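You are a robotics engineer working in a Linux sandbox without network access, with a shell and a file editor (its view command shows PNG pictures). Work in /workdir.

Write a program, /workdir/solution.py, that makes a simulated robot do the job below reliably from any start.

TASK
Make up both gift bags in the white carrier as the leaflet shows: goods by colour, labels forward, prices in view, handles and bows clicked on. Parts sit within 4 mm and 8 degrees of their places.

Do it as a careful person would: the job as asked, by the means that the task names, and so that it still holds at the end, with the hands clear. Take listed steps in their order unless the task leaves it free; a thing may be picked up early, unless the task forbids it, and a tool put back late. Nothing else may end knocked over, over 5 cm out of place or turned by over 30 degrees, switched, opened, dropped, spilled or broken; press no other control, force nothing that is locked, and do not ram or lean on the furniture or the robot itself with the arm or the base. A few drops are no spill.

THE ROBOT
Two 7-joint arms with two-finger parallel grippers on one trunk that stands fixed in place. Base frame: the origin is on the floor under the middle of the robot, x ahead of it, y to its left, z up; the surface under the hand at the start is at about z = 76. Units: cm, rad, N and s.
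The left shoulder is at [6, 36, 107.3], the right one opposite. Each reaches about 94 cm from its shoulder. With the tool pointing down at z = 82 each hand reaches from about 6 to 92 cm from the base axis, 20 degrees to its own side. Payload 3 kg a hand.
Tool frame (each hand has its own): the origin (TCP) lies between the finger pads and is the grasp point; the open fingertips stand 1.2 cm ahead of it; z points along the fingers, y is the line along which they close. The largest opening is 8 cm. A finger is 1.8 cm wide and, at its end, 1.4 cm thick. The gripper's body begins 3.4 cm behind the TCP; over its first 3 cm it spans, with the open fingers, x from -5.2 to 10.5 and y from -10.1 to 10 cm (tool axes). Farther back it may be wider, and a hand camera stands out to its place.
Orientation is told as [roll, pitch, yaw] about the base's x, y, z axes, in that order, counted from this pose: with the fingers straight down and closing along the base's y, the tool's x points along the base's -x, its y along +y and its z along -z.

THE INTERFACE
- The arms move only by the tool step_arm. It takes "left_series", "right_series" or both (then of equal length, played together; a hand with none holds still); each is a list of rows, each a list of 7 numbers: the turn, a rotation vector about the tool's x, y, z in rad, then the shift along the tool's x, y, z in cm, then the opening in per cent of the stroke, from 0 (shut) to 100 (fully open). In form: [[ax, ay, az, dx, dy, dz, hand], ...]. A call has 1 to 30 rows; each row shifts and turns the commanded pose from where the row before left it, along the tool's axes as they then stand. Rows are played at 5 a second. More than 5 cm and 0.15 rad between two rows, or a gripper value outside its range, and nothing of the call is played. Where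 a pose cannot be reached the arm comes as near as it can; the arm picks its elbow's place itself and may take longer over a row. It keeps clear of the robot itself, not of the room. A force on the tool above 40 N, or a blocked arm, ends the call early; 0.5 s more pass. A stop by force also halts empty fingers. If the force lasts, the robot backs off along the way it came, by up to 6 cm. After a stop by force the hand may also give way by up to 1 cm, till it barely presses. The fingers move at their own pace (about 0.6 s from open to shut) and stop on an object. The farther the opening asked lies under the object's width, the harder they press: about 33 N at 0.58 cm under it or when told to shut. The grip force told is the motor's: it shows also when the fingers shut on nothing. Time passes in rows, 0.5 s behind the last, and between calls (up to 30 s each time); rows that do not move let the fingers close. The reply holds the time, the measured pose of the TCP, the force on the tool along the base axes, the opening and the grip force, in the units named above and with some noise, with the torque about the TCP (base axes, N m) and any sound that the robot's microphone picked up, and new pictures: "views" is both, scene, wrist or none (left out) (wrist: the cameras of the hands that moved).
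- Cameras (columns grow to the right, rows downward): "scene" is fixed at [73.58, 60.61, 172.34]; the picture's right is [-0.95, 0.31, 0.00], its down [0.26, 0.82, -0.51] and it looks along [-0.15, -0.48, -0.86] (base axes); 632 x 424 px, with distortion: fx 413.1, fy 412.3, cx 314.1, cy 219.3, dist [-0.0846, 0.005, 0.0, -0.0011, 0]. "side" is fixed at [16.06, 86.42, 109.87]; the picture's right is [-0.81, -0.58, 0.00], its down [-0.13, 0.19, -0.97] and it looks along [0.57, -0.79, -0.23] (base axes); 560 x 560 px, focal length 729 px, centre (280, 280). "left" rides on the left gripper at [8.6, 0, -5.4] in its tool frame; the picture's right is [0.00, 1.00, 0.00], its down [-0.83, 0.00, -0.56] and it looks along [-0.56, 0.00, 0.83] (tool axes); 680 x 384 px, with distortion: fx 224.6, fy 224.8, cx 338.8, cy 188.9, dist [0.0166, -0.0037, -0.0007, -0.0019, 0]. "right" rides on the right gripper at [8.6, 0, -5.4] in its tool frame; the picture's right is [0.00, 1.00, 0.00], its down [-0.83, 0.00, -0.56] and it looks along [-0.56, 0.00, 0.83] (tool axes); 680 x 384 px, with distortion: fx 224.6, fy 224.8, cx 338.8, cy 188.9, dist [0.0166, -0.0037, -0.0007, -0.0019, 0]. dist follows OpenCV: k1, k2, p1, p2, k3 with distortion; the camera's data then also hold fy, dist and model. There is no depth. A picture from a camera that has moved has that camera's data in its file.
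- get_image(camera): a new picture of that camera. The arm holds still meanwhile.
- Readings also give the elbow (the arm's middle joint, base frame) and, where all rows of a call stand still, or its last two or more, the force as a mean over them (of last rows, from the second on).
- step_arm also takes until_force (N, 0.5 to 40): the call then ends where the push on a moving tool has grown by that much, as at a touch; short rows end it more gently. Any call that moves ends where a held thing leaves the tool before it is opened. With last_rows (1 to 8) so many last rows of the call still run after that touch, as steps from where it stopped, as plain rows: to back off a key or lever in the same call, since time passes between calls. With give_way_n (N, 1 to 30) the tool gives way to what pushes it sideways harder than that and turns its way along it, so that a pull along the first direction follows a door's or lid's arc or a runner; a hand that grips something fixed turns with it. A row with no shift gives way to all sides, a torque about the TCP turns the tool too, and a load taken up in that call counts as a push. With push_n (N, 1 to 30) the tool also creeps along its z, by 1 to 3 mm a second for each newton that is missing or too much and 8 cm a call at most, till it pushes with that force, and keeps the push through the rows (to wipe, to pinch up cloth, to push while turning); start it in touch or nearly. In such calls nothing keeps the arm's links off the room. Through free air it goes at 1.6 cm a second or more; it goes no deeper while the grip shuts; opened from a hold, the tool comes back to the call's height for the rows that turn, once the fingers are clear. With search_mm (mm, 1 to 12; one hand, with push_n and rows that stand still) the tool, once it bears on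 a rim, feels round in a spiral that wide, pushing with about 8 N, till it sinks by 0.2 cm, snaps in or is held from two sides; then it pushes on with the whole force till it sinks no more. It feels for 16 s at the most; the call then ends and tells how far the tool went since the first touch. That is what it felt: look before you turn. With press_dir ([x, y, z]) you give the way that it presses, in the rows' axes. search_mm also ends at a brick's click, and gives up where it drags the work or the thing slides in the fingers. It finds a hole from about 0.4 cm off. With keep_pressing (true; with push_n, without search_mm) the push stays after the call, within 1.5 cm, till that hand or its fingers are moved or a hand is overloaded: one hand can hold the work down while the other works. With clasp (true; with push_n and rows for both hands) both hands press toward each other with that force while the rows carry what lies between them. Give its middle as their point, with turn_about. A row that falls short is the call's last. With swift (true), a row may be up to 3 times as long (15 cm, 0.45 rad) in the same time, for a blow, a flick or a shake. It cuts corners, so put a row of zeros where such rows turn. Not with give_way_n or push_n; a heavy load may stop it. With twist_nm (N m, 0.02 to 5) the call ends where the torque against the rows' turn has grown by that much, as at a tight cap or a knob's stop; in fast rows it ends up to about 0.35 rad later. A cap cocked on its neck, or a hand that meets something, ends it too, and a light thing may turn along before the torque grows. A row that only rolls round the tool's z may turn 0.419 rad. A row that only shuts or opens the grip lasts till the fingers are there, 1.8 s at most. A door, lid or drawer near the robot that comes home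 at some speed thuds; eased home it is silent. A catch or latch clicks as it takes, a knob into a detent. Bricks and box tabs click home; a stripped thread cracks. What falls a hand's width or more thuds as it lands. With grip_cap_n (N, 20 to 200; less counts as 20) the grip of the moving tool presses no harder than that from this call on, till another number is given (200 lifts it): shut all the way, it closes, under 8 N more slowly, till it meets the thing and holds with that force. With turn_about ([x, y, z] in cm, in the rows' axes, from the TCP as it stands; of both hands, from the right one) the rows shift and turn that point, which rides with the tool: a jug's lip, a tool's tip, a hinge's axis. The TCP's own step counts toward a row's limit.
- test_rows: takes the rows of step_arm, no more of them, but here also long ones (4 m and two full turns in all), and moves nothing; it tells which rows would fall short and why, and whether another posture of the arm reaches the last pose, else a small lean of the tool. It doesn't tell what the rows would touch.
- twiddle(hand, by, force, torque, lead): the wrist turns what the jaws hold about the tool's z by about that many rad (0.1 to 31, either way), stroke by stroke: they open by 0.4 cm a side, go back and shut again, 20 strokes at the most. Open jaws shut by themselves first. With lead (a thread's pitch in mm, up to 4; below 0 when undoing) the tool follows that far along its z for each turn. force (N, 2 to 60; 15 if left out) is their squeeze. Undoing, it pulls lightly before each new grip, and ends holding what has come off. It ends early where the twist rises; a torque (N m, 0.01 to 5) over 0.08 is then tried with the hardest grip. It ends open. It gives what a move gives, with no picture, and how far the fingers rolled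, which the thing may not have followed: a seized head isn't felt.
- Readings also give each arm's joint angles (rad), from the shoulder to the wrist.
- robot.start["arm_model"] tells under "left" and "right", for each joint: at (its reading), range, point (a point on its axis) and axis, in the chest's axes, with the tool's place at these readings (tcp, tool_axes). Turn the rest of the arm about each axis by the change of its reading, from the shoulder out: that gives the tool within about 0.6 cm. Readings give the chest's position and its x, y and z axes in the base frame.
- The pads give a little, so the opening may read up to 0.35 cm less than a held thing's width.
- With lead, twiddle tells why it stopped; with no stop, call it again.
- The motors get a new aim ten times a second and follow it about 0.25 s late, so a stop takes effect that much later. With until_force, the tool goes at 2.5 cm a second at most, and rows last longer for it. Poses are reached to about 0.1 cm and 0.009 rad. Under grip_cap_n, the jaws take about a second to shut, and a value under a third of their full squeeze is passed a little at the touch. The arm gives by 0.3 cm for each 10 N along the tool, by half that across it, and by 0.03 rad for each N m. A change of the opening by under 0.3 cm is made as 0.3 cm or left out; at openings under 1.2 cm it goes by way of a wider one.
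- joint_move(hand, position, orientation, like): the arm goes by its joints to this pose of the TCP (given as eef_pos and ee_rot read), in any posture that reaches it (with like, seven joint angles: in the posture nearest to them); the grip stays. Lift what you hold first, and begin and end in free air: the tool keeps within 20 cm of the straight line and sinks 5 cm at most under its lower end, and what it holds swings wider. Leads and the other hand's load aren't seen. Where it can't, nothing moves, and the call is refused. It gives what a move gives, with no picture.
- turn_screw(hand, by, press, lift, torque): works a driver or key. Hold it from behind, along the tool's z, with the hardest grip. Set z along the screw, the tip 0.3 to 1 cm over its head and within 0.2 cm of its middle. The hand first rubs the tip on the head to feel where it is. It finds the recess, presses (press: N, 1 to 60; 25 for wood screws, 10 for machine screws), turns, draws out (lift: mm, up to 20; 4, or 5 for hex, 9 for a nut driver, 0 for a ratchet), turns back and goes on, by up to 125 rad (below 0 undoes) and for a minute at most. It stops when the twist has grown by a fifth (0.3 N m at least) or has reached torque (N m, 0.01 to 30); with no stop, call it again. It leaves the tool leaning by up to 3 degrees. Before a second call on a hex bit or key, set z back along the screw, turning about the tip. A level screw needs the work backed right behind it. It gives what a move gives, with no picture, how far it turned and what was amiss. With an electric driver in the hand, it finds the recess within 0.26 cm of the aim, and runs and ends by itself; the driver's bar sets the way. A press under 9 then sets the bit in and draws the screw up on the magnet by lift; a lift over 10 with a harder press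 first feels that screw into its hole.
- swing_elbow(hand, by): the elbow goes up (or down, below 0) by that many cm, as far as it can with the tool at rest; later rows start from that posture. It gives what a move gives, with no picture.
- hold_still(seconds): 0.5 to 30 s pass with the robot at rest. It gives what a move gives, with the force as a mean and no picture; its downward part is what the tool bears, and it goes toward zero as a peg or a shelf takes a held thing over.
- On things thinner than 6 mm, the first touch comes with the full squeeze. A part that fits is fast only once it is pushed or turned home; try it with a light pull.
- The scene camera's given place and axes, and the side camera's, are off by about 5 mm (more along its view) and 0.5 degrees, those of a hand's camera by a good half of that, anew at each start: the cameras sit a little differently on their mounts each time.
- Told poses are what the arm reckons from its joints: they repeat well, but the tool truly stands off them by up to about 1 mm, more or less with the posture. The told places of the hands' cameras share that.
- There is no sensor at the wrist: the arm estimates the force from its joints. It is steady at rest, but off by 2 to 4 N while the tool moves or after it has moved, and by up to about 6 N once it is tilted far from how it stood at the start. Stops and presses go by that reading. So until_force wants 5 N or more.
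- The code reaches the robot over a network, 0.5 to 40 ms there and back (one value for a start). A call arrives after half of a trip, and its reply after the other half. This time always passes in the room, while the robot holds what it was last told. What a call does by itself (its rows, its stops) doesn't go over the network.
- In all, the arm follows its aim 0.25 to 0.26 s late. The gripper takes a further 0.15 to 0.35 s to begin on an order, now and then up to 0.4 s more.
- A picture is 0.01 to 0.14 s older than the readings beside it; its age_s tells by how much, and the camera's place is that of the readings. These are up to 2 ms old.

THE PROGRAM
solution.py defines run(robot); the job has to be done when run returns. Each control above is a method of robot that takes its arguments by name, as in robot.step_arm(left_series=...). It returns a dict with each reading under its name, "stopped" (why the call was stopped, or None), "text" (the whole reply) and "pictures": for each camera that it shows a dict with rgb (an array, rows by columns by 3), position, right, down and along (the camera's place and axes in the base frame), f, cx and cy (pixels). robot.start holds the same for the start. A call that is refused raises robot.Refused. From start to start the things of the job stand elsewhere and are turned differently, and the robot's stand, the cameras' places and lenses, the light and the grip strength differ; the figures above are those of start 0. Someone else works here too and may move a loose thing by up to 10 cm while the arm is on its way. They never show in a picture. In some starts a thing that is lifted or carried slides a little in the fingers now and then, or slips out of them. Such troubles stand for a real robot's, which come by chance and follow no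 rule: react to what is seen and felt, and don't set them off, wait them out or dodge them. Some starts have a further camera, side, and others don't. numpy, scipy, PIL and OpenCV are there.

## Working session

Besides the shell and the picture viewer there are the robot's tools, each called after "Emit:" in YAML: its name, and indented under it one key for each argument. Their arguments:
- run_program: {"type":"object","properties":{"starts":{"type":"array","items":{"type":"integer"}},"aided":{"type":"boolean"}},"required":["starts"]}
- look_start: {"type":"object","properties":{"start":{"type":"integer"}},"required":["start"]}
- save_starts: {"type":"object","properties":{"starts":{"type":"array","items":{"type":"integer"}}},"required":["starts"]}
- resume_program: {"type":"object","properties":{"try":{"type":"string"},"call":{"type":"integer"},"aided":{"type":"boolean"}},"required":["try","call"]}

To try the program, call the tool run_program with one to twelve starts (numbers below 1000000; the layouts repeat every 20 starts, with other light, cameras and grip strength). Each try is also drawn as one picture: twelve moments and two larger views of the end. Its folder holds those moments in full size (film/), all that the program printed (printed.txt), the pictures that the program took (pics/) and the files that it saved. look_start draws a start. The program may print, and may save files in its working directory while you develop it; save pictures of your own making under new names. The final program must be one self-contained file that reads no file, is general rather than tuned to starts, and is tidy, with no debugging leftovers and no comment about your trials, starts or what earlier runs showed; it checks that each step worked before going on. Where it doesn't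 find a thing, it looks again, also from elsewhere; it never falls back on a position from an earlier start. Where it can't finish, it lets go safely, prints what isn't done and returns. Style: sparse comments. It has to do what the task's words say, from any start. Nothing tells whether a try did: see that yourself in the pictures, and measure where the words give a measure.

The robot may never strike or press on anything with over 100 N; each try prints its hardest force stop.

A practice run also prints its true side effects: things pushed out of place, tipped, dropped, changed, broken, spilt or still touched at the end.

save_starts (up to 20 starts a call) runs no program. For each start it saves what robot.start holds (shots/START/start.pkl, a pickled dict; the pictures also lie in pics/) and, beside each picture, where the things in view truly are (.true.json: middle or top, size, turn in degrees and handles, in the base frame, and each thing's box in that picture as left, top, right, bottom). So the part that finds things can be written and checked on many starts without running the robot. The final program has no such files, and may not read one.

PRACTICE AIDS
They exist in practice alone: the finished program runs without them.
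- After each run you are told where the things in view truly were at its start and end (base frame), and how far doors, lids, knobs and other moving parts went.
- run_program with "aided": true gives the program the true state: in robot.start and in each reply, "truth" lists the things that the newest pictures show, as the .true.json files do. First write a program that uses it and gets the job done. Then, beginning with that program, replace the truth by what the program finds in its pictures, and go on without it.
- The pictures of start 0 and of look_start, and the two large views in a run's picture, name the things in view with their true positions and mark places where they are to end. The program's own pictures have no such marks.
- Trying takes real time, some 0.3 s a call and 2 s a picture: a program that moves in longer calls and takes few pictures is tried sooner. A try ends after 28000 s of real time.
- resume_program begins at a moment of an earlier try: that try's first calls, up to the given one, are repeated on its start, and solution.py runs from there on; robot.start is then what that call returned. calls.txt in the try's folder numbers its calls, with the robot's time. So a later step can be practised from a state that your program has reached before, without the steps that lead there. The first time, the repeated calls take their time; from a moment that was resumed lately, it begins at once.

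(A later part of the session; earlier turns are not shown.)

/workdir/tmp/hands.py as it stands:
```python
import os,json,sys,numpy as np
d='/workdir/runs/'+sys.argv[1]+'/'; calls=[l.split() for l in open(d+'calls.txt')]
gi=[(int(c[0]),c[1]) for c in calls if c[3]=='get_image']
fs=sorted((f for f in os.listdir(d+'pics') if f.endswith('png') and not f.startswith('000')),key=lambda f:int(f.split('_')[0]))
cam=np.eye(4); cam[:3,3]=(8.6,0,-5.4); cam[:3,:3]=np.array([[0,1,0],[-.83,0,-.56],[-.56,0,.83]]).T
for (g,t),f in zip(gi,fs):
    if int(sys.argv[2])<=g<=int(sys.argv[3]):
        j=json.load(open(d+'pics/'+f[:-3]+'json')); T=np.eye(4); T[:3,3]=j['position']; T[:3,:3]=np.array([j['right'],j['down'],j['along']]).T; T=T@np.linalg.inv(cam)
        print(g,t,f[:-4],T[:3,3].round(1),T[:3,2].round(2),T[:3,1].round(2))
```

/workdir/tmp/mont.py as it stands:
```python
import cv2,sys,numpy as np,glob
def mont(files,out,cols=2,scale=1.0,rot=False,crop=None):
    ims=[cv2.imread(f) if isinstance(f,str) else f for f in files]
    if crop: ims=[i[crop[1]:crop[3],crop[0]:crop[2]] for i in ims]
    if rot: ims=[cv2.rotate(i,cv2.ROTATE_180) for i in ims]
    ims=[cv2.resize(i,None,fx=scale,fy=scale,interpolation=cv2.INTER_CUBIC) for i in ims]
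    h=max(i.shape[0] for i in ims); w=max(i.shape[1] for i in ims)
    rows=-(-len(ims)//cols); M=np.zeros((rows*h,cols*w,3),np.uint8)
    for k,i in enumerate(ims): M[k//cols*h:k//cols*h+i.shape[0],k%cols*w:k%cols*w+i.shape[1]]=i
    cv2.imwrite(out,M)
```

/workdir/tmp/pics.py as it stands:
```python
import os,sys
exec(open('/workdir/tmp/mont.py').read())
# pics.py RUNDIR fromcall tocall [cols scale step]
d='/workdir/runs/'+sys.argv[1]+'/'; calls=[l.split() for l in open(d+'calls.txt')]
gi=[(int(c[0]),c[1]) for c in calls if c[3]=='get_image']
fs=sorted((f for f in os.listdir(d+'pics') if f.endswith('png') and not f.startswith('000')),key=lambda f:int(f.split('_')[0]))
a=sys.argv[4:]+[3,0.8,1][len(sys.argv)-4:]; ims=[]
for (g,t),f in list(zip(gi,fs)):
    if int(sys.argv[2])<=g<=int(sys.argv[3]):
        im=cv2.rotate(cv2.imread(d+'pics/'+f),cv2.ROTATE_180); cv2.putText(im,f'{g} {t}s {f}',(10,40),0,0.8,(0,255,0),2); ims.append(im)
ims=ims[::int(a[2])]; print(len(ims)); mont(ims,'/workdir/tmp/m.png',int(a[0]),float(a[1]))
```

```bash
cd /workdir && cat src/i_look.py src/j_track.py
```

```text
# ---------------------------------------------------------------- choosing where to look from

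# Eye, target and roll of the left camera's first round of the table; the right one's is its mirror image.
ROUND = [((44, 52, 105), (72, 32, 78), 0), ((62, 46, 113), (70, 36, 76), 0), ((37, 26, 100), (75, 28, 81), 0),
         ((66, 22, 114), (72, 29, 76), 30), ((46, 4, 104), (72, 26, 79), 0), ((62, 8, 112), (71, 8, 76), 0),
         ((43, 16, 103), (70, -6, 78), 0), ((56, 34, 116), (70, 14, 78), -50)]


@lru_cache(None)
def stations(distance):
    """Tool frames round a target at the origin, and the directions of their cameras from it."""
    frames, toward = [], []
    for azimuth, elevation in itertools.product(range(0, 360, 15), (8, 22, 36, 52, 70)):
        way = (turn(EZ, azimuth) @ turn(EY, -elevation))[:3, 0]
        for scale, roll, raised in itertools.product((1, 1.35, 1.8), (0, 180), (0, 18)):
            frames.append(facing(way * distance * scale, (0, 0, 0), roll, raised))
            toward.append(way * scale)
    return np.array(frames), np.array(toward)


def viewpoints(rig, arm, points, subjects, wish, distance, space):
    """Free tool frames and postures from which the camera sees the points; the wish rates directions to the eye."""
    frames, ways = stations(distance)
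    cost = wish(unit(ways)) + 2 * (np.linalg.norm(ways, axis=1) - 1)
    frames = shift(*points.mean(0)) @ frames
    wrists = frames[:, :3, 3] - 20.7 * frames[:, :3, 2]
    room = np.minimum(space.ball_room(wrists), space.ball_room((wrists + 2 * frames[:, :3, 3]) / 3) + 3)
    cost[(np.linalg.norm(wrists - SHOULDER[arm.name], axis=1) > 79) | (frames[:, 2, 2] > 0.2) | (room < 2)] = np.inf
    index = np.argsort(cost)[:min(300, np.isfinite(cost).sum())]
    if not len(index):
        return []
    q, ok = postures(arm.name, frames[index], 0.1)
    cost = cost[index] + strain(q) + 0.12 * np.linalg.norm(q - arm.joints, axis=1)
    cost[~ok | (space.arm_room(q) < 2)] = np.inf
    bodies = [(t.shape, t.pose) for t in rig.known(*subjects)] + arm.other.bodies()
    found = []
    for i in np.argsort(cost)[:np.isfinite(cost).sum()]:
        T = frames[index[i]]
        if len(found) > 2 and cost[i] >= found[2][0]:
            break
        room = space.hand_room(T, 8)
        if room > 1.7:
            eye = T @ CAMERA
            local, hidden = apply(inv(eye), points), np.zeros(len(points), bool)
            for shape, pose in (*bodies, (fingers(8), T)):
                hidden |= shape.hides(pose, eye[:3, 3], points, 0.2)
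            hidden |= (np.abs(local[:, :2]) > local[:, 2:] * (1.4, 0.75)).any(1)
            if hidden.mean() < 0.7:
                found = sorted(found + [(cost[i] + 5 * hidden.mean() + 3 - room, T, q[i])], key=lambda f: f[0])
    return [f[1:] for f in found[:3]]


def glances(rig, arm, points, subjects, count, distance=17, wish=None, taken=(), also=()):
    """Pictures of the points from places that differ from each other and from those of the views taken."""
    views, space = [], rig.space(arm, also=also)
    arm.opening = 8.0
    for _ in range(count):
        used = [unit(v.pose[:3, 3] - points.mean(0)) for v in (*taken, *views)]
        rate = lambda ways: (wish(ways) if wish else 0) + sum((4 * np.clip(ways @ u, 0, 1) ** 2 for u in used), 0 * ways[:, 0])
        if any(rig.reach(arm, *spot) for spot in viewpoints(rig, arm, points, subjects, rate, distance, space)):
            views.append(rig.shoot(arm))
    return views


def from_aside(ways):
    return 3 * ways[:, 2] ** 2


def from_above(ways):
    return 6 * (ways[:, 2] - 0.7) ** 2


def dots(thing, low=-np.inf, high=np.inf):
    """A few points spread over a thing, between two heights of its own."""
    skin = thing.shape.skin
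    skin = skin[(skin[:, 2] >= low) & (skin[:, 2] <= high)]
    return apply(thing.pose, skin[::max(1, len(skin) // 40)])


def clutter(leaflet):
    """The crowded ends of the table, which the leaflet stands among."""
    zones = [((86, 100), (-24, 20), (0, 33)), ((79, 88), (-28, -19), (0, 12)), ((78, 92), (5, 30), (0, 32)),
             ((70, 80), (7, 22), (0, 9)), ((-40, -21), (3, 20), (0, 32))]
    return Thing("clutter", None, leaflet.pose, Shape([box(*zone) for zone in zones], step=2.5))


def circuit(rig, lift=0):
    """A round of pictures, taken from above and in front of anything that may stand on the table."""
    views, arms = [], [arm for arm in rig.arms if not arm.load]
    if rig.known():
        rig.withdraw()
    for arm in arms:
        if arm.pose[0, 3] > 42:
            rig.must(rig.slide(arm, moved(arm.aim, (0, 0, max(0, 113 - arm.aim[2, 3]))), 20))
    with rig.wary([box((49, 110), (-80, 70), (TABLE, 97.5)), box((78, 110), (-80, 70), (TABLE, 109))]):
        rig.park(arms[-1])
        for arm in arms:
            mirror, arm.opening = np.array([1, arm.side, 1]), 8.0
            for eye, target, roll in ROUND:
                if rig.reach(arm, facing(np.add(eye, (0, 2 * lift, lift)) * mirror, target * mirror, roll * arm.side)):
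                    views.append(rig.shoot(arm))
            rig.park(arm)
    return views


def take_stock(rig):
    """Calibrates the cameras and finds the things of the job, the plainest first, with a second round if one is missed."""
    wanted = [Thing(kind) for kind in ("leaflet", "carrier", "flag", "flag")]
    wanted += [Thing(kind, colour) for kind in ("tote", "mist", "gel", "pouf", "handle", "bow") for colour in COLOURS]
    rig.things, rig.overview = wanted, circuit(rig)
    calibrate(rig.arms, rig.overview)
    for lift, margin in ((0, 0.17), (0, 0.16), (0, 0.08), (0, 0), (3, 0)):
        missed = [t for t in wanted if t.pose is None]
        if missed and lift:
            rig.overview += circuit(rig, lift)
        for thing in missed:
            find(thing, rig.overview, rig.known(), margin)
    for kind, held, slots in (("tray", "flag", FLAG_SLOTS), ("board", "handle", HANDLE_SLOTS)):
        rig.things.append(find_stand(kind, [t for t in rig.known() if t.kind == held], slots, rig.overview, rig.known()))
    survey_table(rig)


def survey_table(rig):
    """Notes the table's front edge, and its crowded ends."""
    rig.fences = [clutter(t) for t in rig.known() if t.kind == "leaflet"]
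    xs = np.arange(42.0, 70)
    level = np.isfinite(ground(rig, np.array([(x, y, TABLE) for x in xs for y in range(-20, 21, 2)]))).reshape(len(xs), -1)
    rig.brink = xs[np.argmax(level.mean(1) > 0.5)]


# ---------------------------------------------------------------- keeping track of things

# How far (cm, degrees) a thing may be off, along and about the table's axes, or the tool's if it is held.
RESTING, LYING, SHIFTED = (0.25, 0.25, 0.1, 0.3, 0.3, 1.5), (0.25, 0.25, 0.2, 2, 2, 2), (1, 1, 0.05, 0.3, 0.3, 6)
GRIPPED, SLIPPED, RELEASED = (0.2, 0.1, 0.2, 1.2, 2, 2), (1, 0.2, 1, 3, 15, 6), (0.2, 0.2, 0.15, 2, 2, 2.5)
GLANCED, SPONGY = (0.12, 0.12, 0.05, 0.2, 0.2, 0.4), (0.3, 0.3, 0.3, 3, 3, 3)
# The outline of a held pouf tells less about how it is turned than the fingers do.
ROUNDED, SLID = (0.2, 0.1, 0.2, 0.8, 0.8, 1.2), (1, 0.2, 1, 0.8, 0.8, 1.2)
# The least share of its edges that pictures bear out for a thing that is where it is thought to be.
SEEN = {"leaflet": 0.3, "carrier": 0.62, "tote": 0.42, "flag": 0.5, "pouf": 0.5, "gel": 0.33, "mist": 0.38,
        "handle": 0.42, "bow": 0.3}


def levelled(pose):
    return upright(*pose[:3, 3], heading(pose[:3, 0]))


def slips(part):
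    """Poses that a part may have slid or swung to between the fingers: the likely ones, and the others."""
    tool = part.holder.pose
    sag = unit(tool[2, :3] * (-1, 0, -1))
    likely, others = ([frame(far * sag) @ turn(EY, side * angle) for far in (0, 1, 2) for angle in angles for side in (1, -1)]
                      for angles in ((14, 32), (48, 64, 80)))
    likely += [frame(sag), frame(2 * sag), turn(EX, 16), turn(EX, -16)]
    others += [turn(EX, a) @ turn(EY, b) for a in (-32, -16, 16, 32) for b in (-32, -14, 14, 32)]
    return [[tool @ move @ part.holder.grip for move in moves] for moves in (likely, others)]


def track(thing, views, others, spread=None):
    """The belief that a thing has stayed put, unless a wider search explains the views clearly better."""
    held = thing.holder is not None
    anchor = thing.holder.pose if held else frame(thing.middle)
    if spread is None and held:
        spread = {"bow": SPONGY, "pouf": ROUNDED}.get(thing.kind, GRIPPED)
    elif spread is None:
        spread = RESTING if spread_for(thing, thing.pose) is UPRIGHT else LYING

    def trial(spread, start, reach):
        belief = Belief(thing, anchor, spread, start)
        fit([belief], views, others, reach)
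        return belief

    if spread is GLANCED:
        return trial(spread, thing.pose, 8)
    wide, ample = (SLID, 0.5) if thing.kind == "pouf" else (SLIPPED, max(0.48, SEEN.get(thing.kind, 0) + 0.12))
    stayed, rivals = trial(spread, thing.pose, 8), [trial(wide if held else SHIFTED, thing.pose, 20)]
    for poses, enough in zip(slips(thing), (ample, SEEN[thing.kind])) if held else ():
        if max(b.score for b in (stayed, *rivals)) < enough:
            rivals += [trial(SLIPPED, T, 14) for T in poses]
    best = max(rivals, key=lambda b: b.score)
    return trial(spread, best.pose, 8) if best.score > stayed.score + 0.08 and best.support > stayed.support else stayed


def measure(things, views, others, spreads=None):
    """Updates things that the same views show, above all with respect to each other; returns those that are missed."""
    beliefs = []
    for thing, spread in zip(things, spreads or [None] * len(things)):
        beliefs.append(track(thing, views, others + [t for t in things if t is not thing], spread))
    if len(beliefs) > 1:
        fit(beliefs, views, others, 5, 0.1)
    missed = []
    for belief in beliefs[::-1]:
        thing = belief.thing
        held, crowded = (0.55, 0.75) if thing.kind == "tote" else (0.85, 1)
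        thing.clarity = belief.score / SEEN[thing.kind] / (held if thing.holder else crowded if len(thing.guests) > 1 else 1)
        if thing.clarity >= 1:
            thing.put(belief.pose)
        if thing.clarity < 1 and belief.support > 20 * belief.score or belief.support < 5:
            missed.append(thing)
    return missed[::-1]


def sharpen(bow, handle, views, others):
    """Sets a held bow by its clip alone, since the ribbon is too vague to aim by."""
    solids = bow.shape.solids
    clip = Thing("bow", bow.colour, bow.pose, Shape(solids[:3] + [Solid(s.corners, BULK) for s in solids[3:]]))
    beliefs = [Belief(clip, bow.pose @ shift(0, 0, 1), (0.25, 0.25, 0.25, 0.7, 0.7, 0.7), bow.pose @ shift(0, y, 0))
               for y in (0, -0.3, 0.3)]
    for belief in beliefs:
        fit([belief], views, others + [handle], 8)
    best = max(beliefs, key=lambda b: b.score)
    if best.score > 0.45:
        bow.put(best.pose)


def offset(part, goal):
    """How far (cm, degrees) a part's middle is from where it would be at the goal."""
    middle = frame(SHAPES[part.kind].middle)
    return apart(part.pose @ middle, goal @ middle)


def within(part, goal, far, wide):
    return np.less(offset(part, goal), (far, wide)).all()


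def family(thing):
    return [thing] + [member for guest in thing.guests for member in family(guest)]


def audit(rig, views, wanted):
    """Checks on all that lies about, and searches for what has gone; tells whether the wanted thing is accounted for."""
    stands, moves, found = [t for t in rig.known() if t.kind in ("tray", "board")], [np.eye(4)], True
    for thing in rig.known(*stands):
        if thing is wanted or not (thing.holder or thing.host):
            before, others = thing.pose, rig.known(*family(thing))
            shown = best_views(thing, before, views)
            missed = thing.adrift or (measure([thing], shown, others) if shown else thing is wanted)
            if missed and not find(thing, views, others, fallen=True) and thing is wanted:
                found = bool(shown) and not thing.adrift and thing.clarity > 0.7
            if not within(thing, before, 2, 180):
                thing.lodge(None)
                moves.append(levelled(thing.pose) @ inv(levelled(before)))
    for stand in stands:
        poses = [upright(*T[:2, 3], TABLE, heading(T[:3, 0])) for T in np.array(moves) @ stand.pose]
        stand.pose = max((refined(stand, T, views, rig.known(stand), SHIFTED) for T in poses), key=lambda b: b.score).pose
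    return found
```

```bash
cd /workdir && python tmp/hands.py 029_start184 540 665 | cut -c1-120; sed -n '540,665p' runs/029_start184/calls.txt | awk '{printf "%s:%s:%s ", $1,$2,substr($4,1,4)}'
```

```text
543 1177.5 596_right [ 64.8 -35.3  87.2] [-0.32  0.19 -0.93] [-0.5  -0.87 -0.  ]
545 1183.3 598_right [ 65.3 -36.1  84.2] [ 0.34  0.   -0.94] [-0.  1.  0.]
547 1188.0 600_right [ 66.2 -35.3  87.4] [ 0.   -0.61 -0.79] [ 1.   -0.    0.01]
550 1197.7 603_right [ 66.2 -36.9  87.3] [ 0.01  0.62 -0.78] [-1.    0.   -0.01]
552 1202.1 605_right [ 67.1 -35.8  87.4] [-0.59 -0.16 -0.79] [ 0.26 -0.97  0.  ]
555 1217.7 608_right [ 58.9 -36.1  95.6] [ 0.07  0.   -1.  ] [0. 1. 0.]
557 1223.4 610_right [ 75.6 -41.6  93.1] [-0.29  0.17 -0.94] [-0.5  -0.86 -0.  ]
560 1232.1 613_right [ 66.  -29.   95.6] [-0.   -0.07 -1.  ] [ 1. -0. -0.]
562 1238.2 615_right [ 63.  -46.8  93. ] [ 0.09  0.33 -0.94] [-0.97  0.26 -0.  ]
564 1242.9 618_right [ 76.8 -33.2  93.1] [-0.33 -0.08 -0.94] [ 0.26 -0.97 -0.01]
567 1251.9 621_left [ 51.8  46.1 102.6] [ 0.25 -0.18 -0.95] [0.58 0.81 0.  ]
569 1254.3 623_left [ 66.1  40.4 105.6] [-0.16  0.2  -0.96] [0.78 0.62 0.  ]
571 1258.3 625_left [46.9 26.4 99.6] [ 0.49  0.03 -0.87] [-0.05  1.    0.01]
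573 1262.3 627_left [ 71.   24.7 105.8] [-0.39 -0.02 -0.92] [-0.34  0.93  0.12]
575 1265.9 629_left [ 53.2  10.2 101.8] [ 0.25  0.22 -0.94] [-0.64  0.76  0.  ]
577 1268.9 631_left [ 67.9   7.9 104. ] [-0.34 -0.   -0.94] [-0.  1. -0.]
579 1272.5 633_left [ 50.4   9.6 100.9] [ 0.27 -0.22 -0.94] [0.63 0.77 0.  ]
581 1275.1 635_left [ 62.5  29.8 109.7] [-0.27 -0.36 -0.89] [ 0.16  0.9  -0.41]
584 1279.6 638_right [ 51.8 -46.3 102.3] [ 0.26  0.18 -0.95] [-0.58  0.82 -0.  ]
586 1282.0 640_right [ 66.1 -40.6 105.4] [-0.16 -0.2  -0.97] [-0.78  0.63 -0.  ]
588 1286.6 642_right [ 47.  -26.5  99.4] [ 0.49 -0.03 -0.87] [ 0.06  1.   -0.  ]
590 1291.6 644_right [ 71.1 -24.9 105.8] [-0.39  0.03 -0.92] [ 0.34  0.93 -0.11]
592 1295.0 646_right [ 53.5 -10.3 101.7] [ 0.26 -0.21 -0.94] [0.65 0.76 0.01]
594 1298.0 648_right [ 68.2  -8.  104.1] [-0.34  0.   -0.94] [0. 1. 0.]
596 1300.8 650_right [ 50.6  -9.8 100.8] [ 0.27  0.22 -0.94] [-0.63  0.78 -0.  ]
598 1303.3 652_right [ 62.5 -29.9 109.5] [-0.26  0.37 -0.89] [-0.16  0.89  0.42]
601 1322.1 656_left [77.8 24.1 96.2] [ 0.43 -0.44 -0.79] [ 0.71  0.7  -0.  ]
603 1328.0 658_left [ 71.6   2.4 114.6] [ 0.42  0.42 -0.81] [ 0.71 -0.71 -0.  ]
605 1333.9 660_left [75.7 26.3 90. ] [ 0.39 -0.4  -0.83] [ 0.71  0.7  -0.  ]
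607 1339.8 662_left [ 71.6   2.4 114.6] [ 0.42  0.41 -0.81] [ 0.7  -0.71  0.  ]
609 1345.8 664_left [73.1 38.1 87.6] [ 0.37 -0.64 -0.67] [ 0.87  0.5  -0.  ]
612 1356.7 667_left [77.9 24.2 96.3] [ 0.43 -0.43 -0.79] [ 0.71  0.7  -0.  ]
614 1362.5 669_left [ 71.8   2.4 114.5] [ 0.42  0.42 -0.8 ] [ 0.7  -0.71 -0.  ]
616 1368.4 671_left [75.8 26.3 90. ] [ 0.39 -0.39 -0.83] [0.71 0.71 0.  ]
618 1374.3 673_left [ 71.7   2.4 114.5] [ 0.42  0.42 -0.81] [ 0.7  -0.71 -0.  ]
620 1380.3 675_left [73.2 38.1 87.6] [ 0.37 -0.64 -0.67] [ 0.87  0.5  -0.  ]
623 1392.5 679_left [77.8 24.4 96.2] [ 0.43 -0.43 -0.79] [ 0.71  0.71 -0.  ]
625 1398.2 681_left [ 71.6   2.6 114.6] [ 0.41  0.42 -0.81] [ 0.7  -0.71 -0.01]
627 1404.1 683_left [75.6 26.5 90. ] [ 0.39 -0.4  -0.83] [ 0.71  0.7  -0.01]
629 1409.9 685_left [ 71.5   2.6 114.5] [ 0.42  0.41 -0.81] [ 0.7  -0.71 -0.  ]
631 1415.8 687_left [73.  38.3 87.6] [ 0.37 -0.64 -0.67] [0.87 0.49 0.  ]
634 1425.6 690_left [77.8 24.5 96.2] [ 0.43 -0.43 -0.79] [0.71 0.71 0.  ]
636 1431.2 692_left [ 71.5   2.8 114.5] [ 0.42  0.42 -0.81] [ 0.71 -0.71  0.  ]
638 1437.0 694_left [75.7 26.7 90. ] [ 0.39 -0.39 -0.83] [0.71 0.7  0.  ]
640 1442.8 696_left [ 71.6   2.8 114.5] [ 0.41  0.42 -0.81] [ 0.71 -0.71 -0.  ]
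642 1448.7 698_left [73.  38.4 87.5] [ 0.37 -0.64 -0.67] [ 0.87  0.5  -0.  ]
645 1458.5 701_left [77.8 24.7 96.2] [ 0.43 -0.43 -0.79] [ 0.71  0.71 -0.  ]
647 1464.1 703_left [ 71.5   2.8 114.5] [ 0.41  0.42 -0.81] [ 0.71 -0.71 -0.  ]
649 1469.9 706_left [75.6 26.7 90. ] [ 0.39 -0.39 -0.83] [ 0.71  0.71 -0.  ]
651 1475.8 708_left [ 71.6   2.9 114.5] [ 0.42  0.42 -0.81] [ 0.71 -0.71 -0.  ]
653 1481.6 710_left [73.  38.6 87.6] [ 0.37 -0.64 -0.67] [0.87 0.5  0.  ]
656 1491.1 713_left [77.8 24.6 96.2] [ 0.43 -0.43 -0.79] [0.71 0.71 0.  ]
658 1496.8 715_left [ 71.6   2.9 114.4] [ 0.41  0.42 -0.81] [ 0.71 -0.71 -0.01]
660 1502.7 717_left [75.6 26.8 90. ] [ 0.39 -0.39 -0.83] [0.71 0.7  0.  ]
662 1508.5 719_left [ 71.6   2.9 114.4] [ 0.41  0.42 -0.81] [ 0.71 -0.71 -0.  ]
664 1514.4 721_left [73.1 38.5 87.6] [ 0.37 -0.64 -0.67] [0.87 0.5  0.  ]
540:1173.2:step 541:1175.2:step 542:1177.5:step 543:1177.5:get_ 544:1183.3:step 545:1183.3:get_ 546:1188.0:step 547:1188.0:get_ 548:1195.0:step 549:1197.7:step 550:1197.7:get_ 551:1202.0:step 552:1202.1:get_ 553:1215.0:step 554:1217.7:step 555:1217.7:get_ 556:1223.4:step 557:1223.4:get_ 558:1230.2:step 559:1232.1:step 560:1232.1:get_ 561:1238.2:step 562:1238.2:get_ 563:1242.9:step 564:1242.9:get_ 565:1249.5:step 566:1251.9:step 567:1251.9:get_ 568:1254.3:step 569:1254.3:get_ 570:1258.3:step 571:1258.3:get_ 572:1262.3:step 573:1262.3:get_ 574:1265.9:step 575:1265.9:get_ 576:1268.9:step 577:1268.9:get_ 578:1272.5:step 579:1272.5:get_ 580:1275.1:step 581:1275.1:get_ 582:1277.2:step 583:1279.6:step 584:1279.6:get_ 585:1282.0:step 586:1282.0:get_ 587:1286.5:step 588:1286.6:get_ 589:1291.5:step 590:1291.6:get_ 591:1295.0:step 592:1295.0:get_ 593:1298.0:step 594:1298.0:get_ 595:1300.7:step 596:1300.8:get_ 597:1303.3:step 598:1303.3:get_ 599:1306.2:step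 600:1322.1:step 601:1322.1:get_ 602:1327.9:step 603:1328.0:get_ 604:1333.8:step 605:1333.9:get_ 606:1339.8:step 607:1339.8:get_ 608:1345.8:step 609:1345.8:get_ 610:1350.1:step 611:1356.6:step 612:1356.7:get_ 613:1362.4:step 614:1362.5:get_ 615:1368.4:step 616:1368.4:get_ 617:1374.3:step 618:1374.3:get_ 619:1380.3:step 620:1380.3:get_ 621:1384.4:step 622:1392.5:step 623:1392.5:get_ 624:1398.2:step 625:1398.2:get_ 626:1404.0:step 627:1404.1:get_ 628:1409.9:step 629:1409.9:get_ 630:1415.8:step 631:1415.8:get_ 632:1420.0:step 633:1425.6:step 634:1425.6:get_ 635:1431.2:step 636:1431.2:get_ 637:1437.0:step 638:1437.0:get_ 639:1442.8:step 640:1442.8:get_ 641:1448.7:step 642:1448.7:get_ 643:1452.7:step 644:1458.5:step 645:1458.5:get_ 646:1464.1:step 647:1464.1:get_ 648:1469.9:step 649:1469.9:get_ 650:1475.8:step 651:1475.8:get_ 652:1481.6:step 653:1481.6:get_ 654:1485.6:step 655:1491.1:step 656:1491.1:get_ 657:1496.8:step 658:1496.8:get_ 659:1502.6:step 660:1502.7:get_ 661:1508.5:step 662:1508.5:get_ 663:1514.4:step 664:1514.4:get_ 665:1518.4:step 
```

```bash
cd /workdir && python tmp/hands.py 029_start184 490 542 | cut -c1-120; sed -n '490,542p' runs/029_start184/calls.txt | awk '{printf "%s:%s:%s ", $1,$2,substr($4,1,4)}'; python tmp/pics.py 029_start184 520 560 4 0.5
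```

```text
490 1051.2 540_left [ 71.1  24.9 105.8] [-0.4  -0.03 -0.92] [-0.34  0.93  0.12]
492 1054.8 542_left [ 53.5  10.2 101.9] [ 0.25  0.22 -0.94] [-0.65  0.76  0.01]
494 1058.6 544_left [ 68.1   7.9 104. ] [-0.35  0.   -0.94] [0. 1. 0.]
496 1062.2 547_left [ 50.6   9.6 101. ] [ 0.27 -0.22 -0.94] [ 0.63  0.78 -0.  ]
498 1064.8 549_left [ 62.6  29.8 109.7] [-0.27 -0.36 -0.89] [ 0.15  0.9  -0.41]
501 1069.5 552_right [ 51.8 -46.3 102.7] [ 0.25  0.17 -0.95] [-0.58  0.81 -0.01]
503 1071.8 554_right [ 66.2 -40.6 105.8] [-0.16 -0.21 -0.96] [-0.78  0.63 -0.01]
505 1075.8 556_right [ 47.  -26.5  99.7] [ 0.49 -0.03 -0.87] [ 0.06  1.   -0.01]
507 1078.8 558_right [ 71.1 -25.  106.1] [-0.39  0.03 -0.92] [ 0.34  0.93 -0.12]
509 1082.2 560_right [ 53.5 -10.4 101.9] [ 0.26 -0.22 -0.94] [ 0.65  0.76 -0.  ]
511 1085.2 562_right [ 68.1  -8.1 104.1] [-0.34 -0.   -0.94] [ 0.  1. -0.]
513 1088.0 564_right [ 50.6  -9.8 101.1] [ 0.27  0.21 -0.94] [-0.63  0.78 -0.01]
515 1090.6 566_right [ 62.5 -29.9 109.8] [-0.26  0.36 -0.89] [-0.16  0.9   0.41]
518 1109.0 569_right [ 78.6 -21.4  88.4] [-0.15  0.59 -0.79] [-0.97 -0.26 -0.  ]
521 1118.3 573_right [ 78.4 -21.2  97.4] [ 0.   -0.07 -1.  ] [1. 0. 0.]
523 1124.6 575_right [ 67.7 -26.8  88.8] [ 0.48  0.28 -0.83] [-0.5   0.87 -0.01]
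525 1131.2 577_right [ 79.2 -21.4  85.2] [-0.23  0.23 -0.94] [-0.71 -0.71  0.  ]
527 1138.1 579_right [ 67.8 -26.8  88.8] [ 0.48  0.27 -0.83] [-0.5   0.87 -0.  ]
529 1152.4 581_right [ 79.  -22.8  85.5] [-0.13  0.47 -0.87] [-0.97 -0.24  0.02]
490:1051.2:get_ 491:1054.8:step 492:1054.8:get_ 493:1058.6:step 494:1058.6:get_ 495:1062.2:step 496:1062.2:get_ 497:1064.8:step 498:1064.8:get_ 499:1067.1:step 500:1069.4:step 501:1069.5:get_ 502:1071.8:step 503:1071.8:get_ 504:1075.8:step 505:1075.8:get_ 506:1078.8:step 507:1078.8:get_ 508:1082.2:step 509:1082.2:get_ 510:1085.2:step 511:1085.2:get_ 512:1088.0:step 513:1088.0:get_ 514:1090.5:step 515:1090.6:get_ 516:1092.7:step 517:1109.0:step 518:1109.0:get_ 519:1116.2:step 520:1118.3:step 521:1118.3:get_ 522:1124.6:step 523:1124.6:get_ 524:1131.2:step 525:1131.2:get_ 526:1138.0:step 527:1138.1:get_ 528:1152.4:step 529:1152.4:get_ 530:1153.6:step 531:1155.5:step 532:1157.4:step 533:1159.6:step 534:1161.1:step 535:1162.2:step 536:1167.6:step 537:1168.7:step 538:1170.0:step 539:1171.9:step 540:1173.2:step 541:1175.2:step 542:1177.5:step 13
```

View /workdir/tmp/m.png

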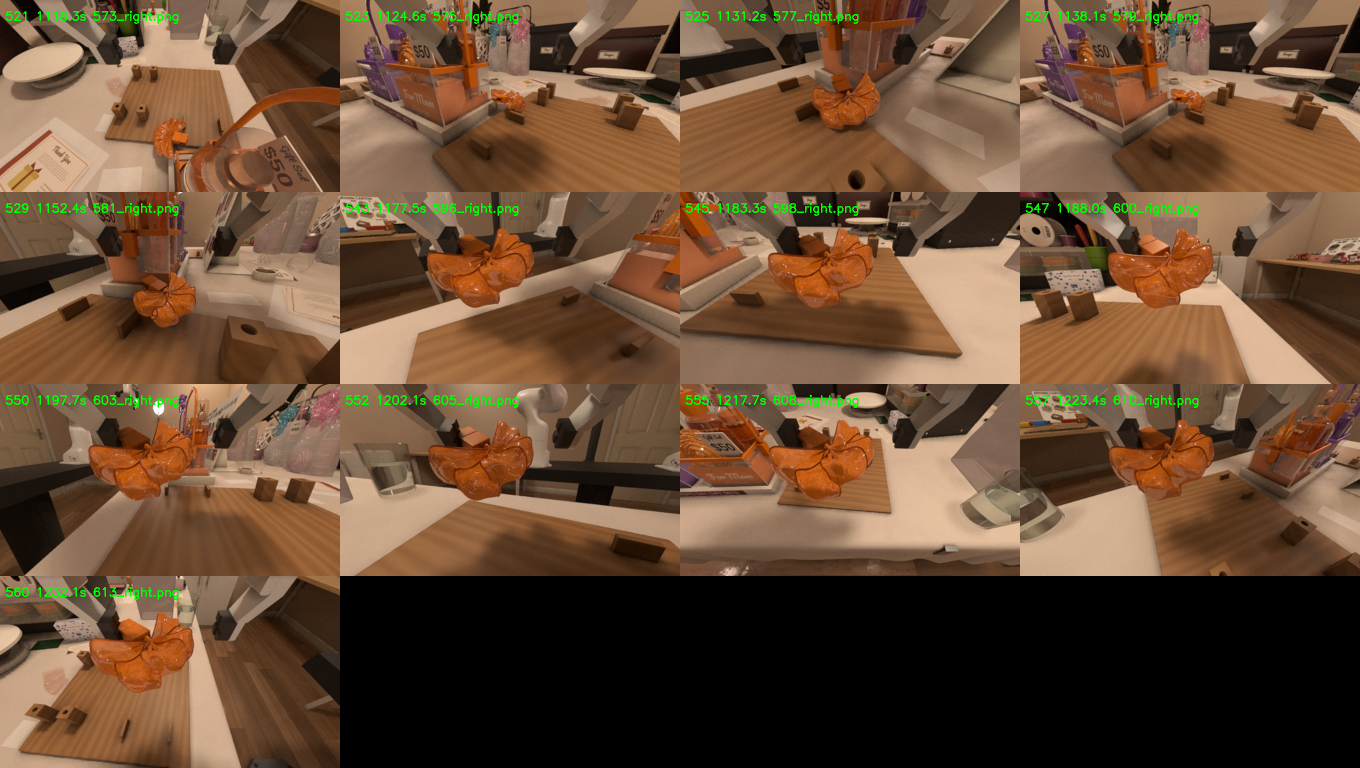

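```bash
cd /workdir && for s in 189 190 192 196; do echo == $s; cat runs/029_start$s/printed.txt; done; python tmp/hands.py 029_start184 395 488 | cut -c1-100 | head -50; sed -n '440,488p' runs/029_start184/calls.txt | awk '{printf "%s:%s:%s ", $1,$2,substr($4,1,4)}'
```

```text
== 189
the orange tote did not go in
the orange tote cannot be handled as it is
the orange tote cannot be handled as it is
the orange tote cannot be handled as it is
the orange tote cannot be handled as it is
the purple bow could not be taken
Both bags are made up.
== 190
the orange pouf did not go in
stopped in row 22 (right hand): the held thing left the tool; the commanded pose is now the measured one
the orange gel slipped out of the hand
the orange gel cannot be handled as it is
the orange gel was not found
the orange gel was not found
Not done: orange gel onto orange tote
== 192
stopped in row 5 (left hand): the held thing left the tool; the commanded pose is now the measured one
the purple gel slipped out of the hand
the purple gel cannot be handled as it is
the purple gel cannot be handled as it is
the purple gel cannot be handled as it is
the purple gel cannot be handled as it is
the purple gel cannot be handled as it is
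the purple gel cannot be handled as it is
the purple gel cannot be handled as it is
the purple gel cannot be handled as it is
Not done: purple gel onto purple tote
== 196
no free way for the left hand
the orange bow is not where it was
the orange bow is not where it was
the orange bow is not where it was
the orange bow is not where it was
Both bags are made up.
396 796.4 441_right [ 60.6 -26.1  84.3] [ 0.03 -0.06 -1.  ] [0.97 0.26 0.01]
398 801.4 443_right [ 59.6 -26.   84.2] [ 0.3   0.17 -0.94] [-0.5   0.87 -0.  ]
401 818.7 447_right [ 64.1 -23.6  85.9] [-0.05 -0.13 -0.99] [ 0.3  -0.95  0.1 ]
408 830.5 454_right [ 63.4  -0.2 102.2] [-0.04  0.26 -0.96] [ 0.06 -0.96 -0.26]
411 841.1 457_left [50.8 -5.1 95.3] [0.86 0.5  0.14] [ 0.5  -0.86 -0.  ]
415 856.5 461_left [ 59.6  13.2 106.6] [-0.   -0.74 -0.67] [ 1.   -0.   -0.01]
418 867.6 465_left [52.2  0.3 97.8] [ 0.94 -0.02  0.33] [-0.33 -0.3   0.9 ]
419 867.6 466_right [ 63.4  -0.2 102.2] [-0.04  0.26 -0.96] [ 0.06 -0.96 -0.26]
428 889.8 475_left [ 71.1   7.5 108.3] [-0.01  0.02 -1.  ] [ 1.    0.05 -0.01]
430 894.2 477_right [ 70.9  -5.4 109.2] [ 0.    0.74 -0.67] [-1.    0.   -0.01]
434 912.2 482_right [62.  12.7 97.8] [ 0.86 -0.5   0.14] [-0.5  -0.87 -0.01]
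438 928.5 486_right [ 71.   -5.5 109.3] [ 0.    0.74 -0.67] [-1.  0. -0.]
447 940.4 495_left [ 70.7   7.3 110.6] [ 0.12  0.01 -0.99] [0.98 0.16 0.12]
448 940.4 496_right [ 71.   -5.5 109.3] [ 0.    0.74 -0.67] [-1.  0. -0.]
451 948.5 499_right [ 75.  -25.8  87.9] [-0.3   0.53 -0.79] [-0.87 -0.5  -0.  ]
454 957.3 503_right [ 78.4 -27.2  86.8] [ 0.06 -0.04 -1.  ] [ 0.5   0.87 -0.  ]
456 962.6 505_right [ 73.1 -27.6  87.5] [ 0.4   0.68 -0.62] [-0.87  0.5  -0.01]
458 968.0 507_right [ 75.5 -25.6  84.7] [-0.29  0.17 -0.94] [-0.5  -0.87  0.  ]
461 977.3 510_right [ 78.4 -27.2  86.8] [ 0.06 -0.04 -1.  ] [ 0.5   0.86 -0.  ]
463 990.8 512_right [ 74.2 -27.1  85.5] [-0.07  0.06 -0.99] [-0.78  0.62  0.09]
472 1008.0 522_right [ 68.3 -28.5  95.9] [ 0.06  0.03 -1.  ] [-0.5   0.87 -0.  ]
474 1013.5 524_right [ 81.5 -24.9  95.9] [-0.07 -0.   -1.  ] [-0. -1.  0.]
476 1017.3 526_right [ 78.1 -38.5  90.3] [-0.14  0.54 -0.83] [-0.97 -0.25  0.  ]
478 1023.8 528_right [ 63.8 -22.1  96.4] [ 0.59 -0.16 -0.79] [ 0.26  0.96 -0.  ]
481 1032.4 531_right [ 81.5 -25.   95.9] [-0.07 -0.   -1.  ] [-0. -1.  0.]
484 1041.0 534_left [ 51.8  46.2 102.6] [ 0.24 -0.18 -0.95] [ 0.58  0.82 -0.  ]
486 1043.4 536_left [ 66.2  40.6 105.6] [-0.16  0.2  -0.97] [ 0.78  0.63 -0.  ]
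488 1047.4 538_left [47.  26.4 99.6] [ 0.49  0.03 -0.87] [-0.06  1.    0.  ]
440:931.2:step 441:932.5:step 442:933.9:step 443:935.8:step 444:937.4:step 445:938.5:step 446:940.4:step 447:940.4:get_ 448:940.4:get_ 449:944.2:step 450:948.5:step 451:948.5:get_ 452:956.0:step 453:957.3:step 454:957.3:get_ 455:962.6:step 456:962.6:get_ 457:968.0:step 458:968.0:get_ 459:975.4:step 460:977.3:step 461:977.3:get_ 462:990.8:step 463:990.8:get_ 464:992.0:step 465:994.1:step 466:995.8:step 467:997.7:step 468:999.2:step 469:1001.2:step 470:1004.5:step 471:1008.0:step 472:1008.0:get_ 473:1013.5:step 474:1013.5:get_ 475:1017.3:step 476:1017.3:get_ 477:1023.8:step 478:1023.8:get_ 479:1030.6:step 480:1032.3:step 481:1032.4:get_ 482:1038.6:step 483:1041.0:step 484:1041.0:get_ 485:1043.4:step 486:1043.4:get_ 487:1047.4:step 488:1047.4:get_ 
```

```bash
cd /workdir && cat src/c_parts.py; cat tmp/plan.py; cat src/x_drop.py
```

```text
# ---------------------------------------------------------------- the hand and the parts
# A part's frame has x to its right, y to its back and z up, from the middle of its foot.

CAMERA = frame((8.6, 0, -5.4), np.array([[0, 1, 0], [-0.8264, 0, -0.5632], [-0.5632, 0, 0.8264]]).T)


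def mirrored(levels):
    return [(x * a, y * b, z) for x, y, z in levels for a in (-1, 1) for b in (-1, 1)]


PALM = Shape([Solid(mirrored([(1.9, 10.2, -3.4), (3.2, 10.3, -8), (3.2, 10.3, -10.5)]), BULK),
              box((-5.3, 0), (-1.5, 1.5), (-9.5, -4.2)), box((8.75, 10.7), (-1.5, 1.5), (-8.1, -4.4)),
              rod((3, 0, -10), (9, 0, -7.2), 0.9, BULK, 6), lathe([(4.7, -10), (5.2, -29)], BULK, 8),
              rod((0, 0, -14), (-6.3, -6.3, -14), 3.2, BULK, 6)], step=1.3)


@lru_cache(None)
def fingers(opening):
    levels = ((0.9, 1.4, 1.2), (1.0, 1.55, -0.7), (1.05, 2.6, -2.6), (1.05, 2.6, -3.5))
    return Shape([Solid([(x, side * (opening / 2 + y), z) for half, thick, z in levels
                         for x in (-half, half) for y in (0, thick)], BULK) for side in (-1, 1)], step=0.4)


def oblong(xs, ys, z):
    return [(xs[0], ys[0], z), (xs[1], ys[0], z), (xs[1], ys[1], z), (xs[0], ys[1], z)]


def tote_shape():
    solids = [box((-6.45, 6.45), (-5.35, 5.35), (0, 0.2), TINT), box((-6.15, 6.15), (-5.05, 0.05), (0.2, 7), TINT),
              box((-6.15, 6.15), (0, 5.05), (0.2, 3.5), TINT)]
    octagon = [(x - 2.6, y + 2.62, 3.5) for x, y in ((3.4, 1.15), (2.15, 2.4), (-2.15, 2.4), (-3.4, 1.15),
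                                                     (-3.4, -1.15), (-2.15, -2.4), (2.15, -2.4), (3.4, -1.15))]
    marks = [mark(corners, EZ) for corners in (octagon, ring(3.65, 2.6, 3.5, 2.4, 40), oblong((2.75, 6.05), (-4.6, -4.2), 7),
                                               oblong((-6.1, 2.35), (-5, -0.25), 7))]
    for s in (-1, 1):
        for zs, look in (((8.85, 9.5), TINT), ((0.2, 8.85), CLEAR)):
            solids += [box((s * 6.15, s * 6.45), (-5.35, 5.35), zs, look), box((-6.45, 6.45), (s * 5.05, s * 5.35), zs, look)]
        solids.append(box((s * 6.44, s * 7.8), (-0.78, 0.78), (5.7, 9.15), TINT))
        marks.append(mark(ring(s * 7.1, 0, 9.15, 0.45, 10), EZ))
    return Shape(solids, marks)


def carrier_shape():
    solids = [box((-16.5, 16.5), (s * 5.62, s * 6.6), (0, 2.4), PLAIN) for s in (-1, 1)]
    solids += [box(xs, (-6.6, 6.6), (0, 2.4), PLAIN) for xs in ((-16.5, -15.52), (-2.1, 2.1), (15.52, 16.5))]
    return Shape(solids + [box((-16, 16), (-6, 6), (0, 0.95))], prints=[Print("carrier", 0.15, 2.25, flat(-6.6))], step=0.8)


def handle_shape():
    arc = [(2.6 + 4.5 * np.cos(a), 0, 11.6 + 4.5 * np.sin(a)) for a in np.linspace(0, np.pi / 2, 9)]
    half = np.array([(7.1, 0, 0)] + arc)
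    line = np.vstack([half, half[::-1] * (-1, 1, 1)])
    return Shape([rod(a, b, 0.3, TINT) for a, b in zip(line, line[1:])], step=0.4)


def gel_shape():
    prints = [Print(colour + " gel", 0.1, 11.8, wrapped(3.3, 2.25), colour) for colour in COLOURS]
    return Shape([lathe([(1.82, 13.9), (1.82, 16.85), (1.7, 17)], TINT),
                  lathe([(2.6, 0.2), (3.15, 1.1), (3.2, 2.0), (3.2, 11.2), (2.7, 12.7)], TINT, squash=0.675),
                  lathe([(2.7, 0), (3.3, 1), (3.3, 12), (2, 13.9)], CLEAR, 16, 0.69)],
                 prints=prints + [Print("gel back", 0.1, 7.8, wrapped(-3.3, -2.25))])


def mist_shape():
    return Shape([lathe([(2.15, 0.2), (2.15, 13.7)], TINT), lathe([(1.17, 15.0), (1.17, 16.65)], PLAIN),
                  lathe([(0.6, 17.2), (0.6, 18.7)], PLAIN, 16),
                  lathe([(2.25, 0), (2.25, 14.3), (1.6, 15)], CLEAR, 16), lathe([(1.6, 15), (1.6, 19.4)], CLEAR, 16)],
                 prints=[Print(colour + " mist", 0.1, 13.4, wrapped(2.25, 2.25), colour) for colour in COLOURS])


LEAF = [(-3.05, 1.4, 3), (-3.35, 1.3, 4), (-3.45, 1.3, 5), (-3.25, 1.3, 6), (-2.85, 1.3, 7), (-2.15, 1.4, 8), (-1.45, 1.2, 9)]


def pouf_shape():
    rings = [ring(-0.05, 0.05, 4.52 + 4.45 * np.sin(a), 3.5 * np.cos(a) ** 0.89, 24, 0.6 / np.cos(a) ** 0.22)
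             for a in np.linspace(-1.45, 1.45, 13)]
    leaf = [(x + dx, y, z) for x, _, z in LEAF[:5] + [(-3.05, 0, 8.8), (-1.25, 0, 9.5)] for dx in (-0.3, 0.3) for y in (0.6, 2)]
    return Shape([Solid(np.vstack(rings), TINT), Solid(leaf, BULK)])


def bow_shape():
    clip = [box((-0.9, 0.9), ys, zs, TINT) for ys, zs in (((-0.58, 0.58), (1.15, 2.7)), ((-0.58, -0.36), (0, 1.15)),
                                                          ((0.36, 0.58), (0, 1.15)))]
    lobes = [Solid(corners.reshape(-1, 3) * 0.04 - (4.5, 4.5, 0), TINT) for corners in pattern("bow")]
    return Shape(clip + lobes + [box((-0.5, 0.5), (-1.1, 0.6), (2.6, 3.7))], step=0.4)


def flag_shape():
    return Shape([box((-2.1, 2.1), (-0.1, 0.1), (5.5, 9.5), PLAIN), box((-1.5, 1.5), (-0.1, 0.1), (0, 5.5), PLAIN)],
                 prints=[Print("flag", 0.1, 9.3, flat(-0.1))], step=0.4)


def leaflet_shape():
    return Shape([Solid([(x, y, z) for x in (-21, 21) for y, z in ((0, 0), (7.4, 29.6), (11.5, 0))], BULK)],
                 prints=[Print("leaflet", 0.4, 30, flat(0, 14))], step=1.2)


def tray_shape():
    solids = [box((-13.3, 13.3), (-12.5, 12.5), (0, 0.8), PLAIN)]
    for y in (-9.4, -1.8):
        solids += [box((4.3, 13.3), (y + s * 2.4, y + s * 2.7), (0.8, 3), PLAIN) for s in (-1, 1)]
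        solids += [box(xs, (y - 2.7, y + 2.7), (0.8, 3), PLAIN) for xs in ((4.3, 4.6), (13, 13.3))]
    for y in (5.2, 10.7):
        solids.append(box((7.3, 11.7), (y - 0.65, y + 0.65), (0.8, 2.3), PLAIN))
    return Shape(solids, step=0.7)


def board_shape():
    solids = [box((-13, 13), (-14.75, 14.75), (0, 0.8), PLAIN)]
    solids += [box((x - 1, x + 1), (y - 1, y + 1), (0.8, 4.8), PLAIN) for x in (-7.1, 7.1) for y in (7, 12.5)]
    solids += [box((-9.7, -6.7), (y - 0.3, y + 0.3), (0.8, 2.7), PLAIN) for y in (-10.35, -2.85)]
    return Shape(solids, step=0.5)


SHAPES = {"tray": tray_shape(), "board": board_shape(), "leaflet": leaflet_shape(), "carrier": carrier_shape(),
          "tote": tote_shape(), "flag": flag_shape(), "pouf": pouf_shape(), "gel": gel_shape(), "mist": mist_shape(),
          "handle": handle_shape(), "bow": bow_shape()}
RIBBON = Shape([Solid(np.vstack([solid.corners for solid in SHAPES["bow"].solids[3:]]), BULK)])
FLAG_SLOTS, HANDLE_SLOTS = [shift(9.5, y, 0) for y in (5.2, 10.7)], [shift(0, y, 0) for y in (7, 12.5)]


class Thing:
    """A thing on the table, in a hand (its holder) or in another thing (its host)."""

    def __init__(self, kind, colour=None, pose=None, shape=None):
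        self.kind, self.colour, self.pose, self.shape = kind, colour, pose, shape or SHAPES[kind]
        self.name = f"{colour} {kind}" if colour else kind
        self.prints = [p for p in self.shape.prints if p.colour in (None, colour)]
        self.holder = self.host = self.origin = self.seat = None
        self.placed = self.askew = self.adrift = False
        self.guests, self.faced, self.clarity = [], True, 1.0

    @property
    def middle(self):
        return apply(self.pose, self.shape.middle)

    def put(self, pose):
        for guest in self.guests:
            guest.put(pose @ (guest.seat if self.pose is None or guest.pose is None else inv(self.pose) @ guest.pose))
        self.pose = pose
        if self.holder:
            self.holder.grip = inv(self.holder.pose) @ pose

    def squash(self, ratio):
        """A soft part gives along the line on which the fingers close, and springs back."""
        self.shape = SHAPES[self.kind]
        if self.kind in ("bow", "pouf") and ratio < 0.94:
            squeeze = inv(self.holder.grip) @ np.diag([1, ratio, 1, 1]) @ self.holder.grip
            self.shape = Shape([Solid(apply(squeeze, s.corners), s.look) for s in self.shape.solids], step=0.5)

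    def lodge(self, host, seat=None):
        if self.host:
            self.host.guests.remove(self)
        self.host, self.seat, self.placed = host, seat, False
        if host:
            host.guests.append(self)
exec(open('tmp/lib.py').read())
RUN={int(r.split('start')[1])%20:r for r in glob.glob('runs/00[789]*')}
def world(s):
    rig=Rig(type('R',(),{'start':pickle.load(open(f'shots/{s}/start.pkl','rb'))})); rig.overview=load(RUN[s])[:16]
    D=[Thing(*t[:3]) for t in pickle.load(open(f'tmp/det{s}.pkl','rb'))]; T=[Thing(*t) for t in pickle.load(open(f'tmp/true{s}.pkl','rb'))]
    rig.things=T+[t for t in D if t.kind in('leaflet','tray','board')]; survey_table(rig)
    for t in T:
        if t.kind=='flag': t.pose=upright(*t.pose[:3,3],heading(t.pose[:3,0]))
        if t.kind=='bow' or t.kind=='mist' and not standing(t.pose):
            t.pose=[d for d in D if d.name==t.name][0].pose
            if t.kind=='mist': t.pose=t.pose@turn(EZ,heading(t.pose[2,:2])-90)
    for f,c in zip(sorted([t for t in T if t.kind=='flag'],key=lambda t:t.pose[0,3]),('orange','purple')): f.name=c+' flag'
    return rig,{t.name:t for t in rig.things}
def simulate(rig,p,goal):
    txt=''
    for _ in range(8):
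        st=plan(rig,p,goal)
        if st is None: txt+='!!NONE'; break
        if not p.holder: txt+='%s(%.1f w%.1f%s)'%(st.arm.name[0].upper(),st.cost,st.grasp.width,'~'*(st.grasp.use==SHIFTS)); a,g=st.arm,st.grasp
        elif st.action=='seat': break
        elif st.action=='rest':
            p.holder.load=None; p.holder=None; p.pose=st.pose; txt+='_%d,%d%s_'%(*p.middle[:2],'' if standing(p.pose) else 'ly')
            if goal is None and standing(p.pose): break
            continue
        else: p.holder.load=None; a,g=p.holder.other,st.taken; p.pose=st.pose; txt+='>'+a.name[0].upper()+'%.0f'%np.degrees(np.arccos(-g.frame[2,2]))
        p.holder=a; a.load=p; a.grasp=g; a.grip=inv(g.frame)
    if p.holder: p.holder.load=None; p.holder=None
    return txt
if __name__=='__main__':
  for s in map(int,sys.argv[2:]):
    rig,by=world(s); out=[]; t0=time.time()
    for p in rig.things:
        if p.kind=='mist' and not standing(p.pose) and (sys.argv[1]=='all' or 'mist' in sys.argv[1]): out.append('early '+simulate(rig,p,None))
    for k in ('tote','flag','pouf','gel','mist','handle','bow'):
        for c in (('orange','purple') if k in('tote','flag','pouf') else COLOURS):
            p=by[c+' '+k]; goal=by['carrier'].pose@POCKETS[COLOURS.index(c)] if k=='tote' else by[c+(' handle' if k=='bow' else ' tote')].pose@SEAT[k]
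            if sys.argv[1]=='all' or k in sys.argv[1]: out.append(c[0]+'.'+k[:2]+' '+simulate(rig,p,goal))
            p.pose=goal
    print(s,'%.0fs e%d'%(time.time()-t0,rig.brink),' '.join(o for o in out),flush=True)

# forced drops, for testing the recovery
ODDS = dict(tote=.3, flag=.3, pouf=.55, gel=.15, mist=.15, handle=.5, bow=.3)
_play, FATE = Rig.play, {}
def _dropping(self, arm, path, still=0, **options):
    if 'rng' not in FATE: FATE['rng'] = np.random.default_rng(int(self.robot.start['left_eef_pos'][0] * 1000 + self.robot.start['pictures']['left']['rgb'][::9, ::9].sum()))
    part, rng = arm.load, FATE['rng']
    if part and part not in FATE and len(path) > 6 and TAG[0].split()[-1] in ('seat', 'hand_over', 'rest') and not options:
        FATE[part] = rng.random() < ODDS[part.kind]
        if FATE[part]:
            n = int(rng.random() ** 1.5 * 0.9 * len(path))
            _play(self, arm, path[:n], 1)
            note('   DROP', part.name, s6(part.pose))
            self.set_jaws(arm, arm.width + 1.6); self.slide(arm, moved(arm.aim, (0, 0, 2)), 5); self.set_jaws(arm, 0)
            return 'forced drop'
    return _play(self, arm, path, still, **options)
Rig.play = _dropping
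```

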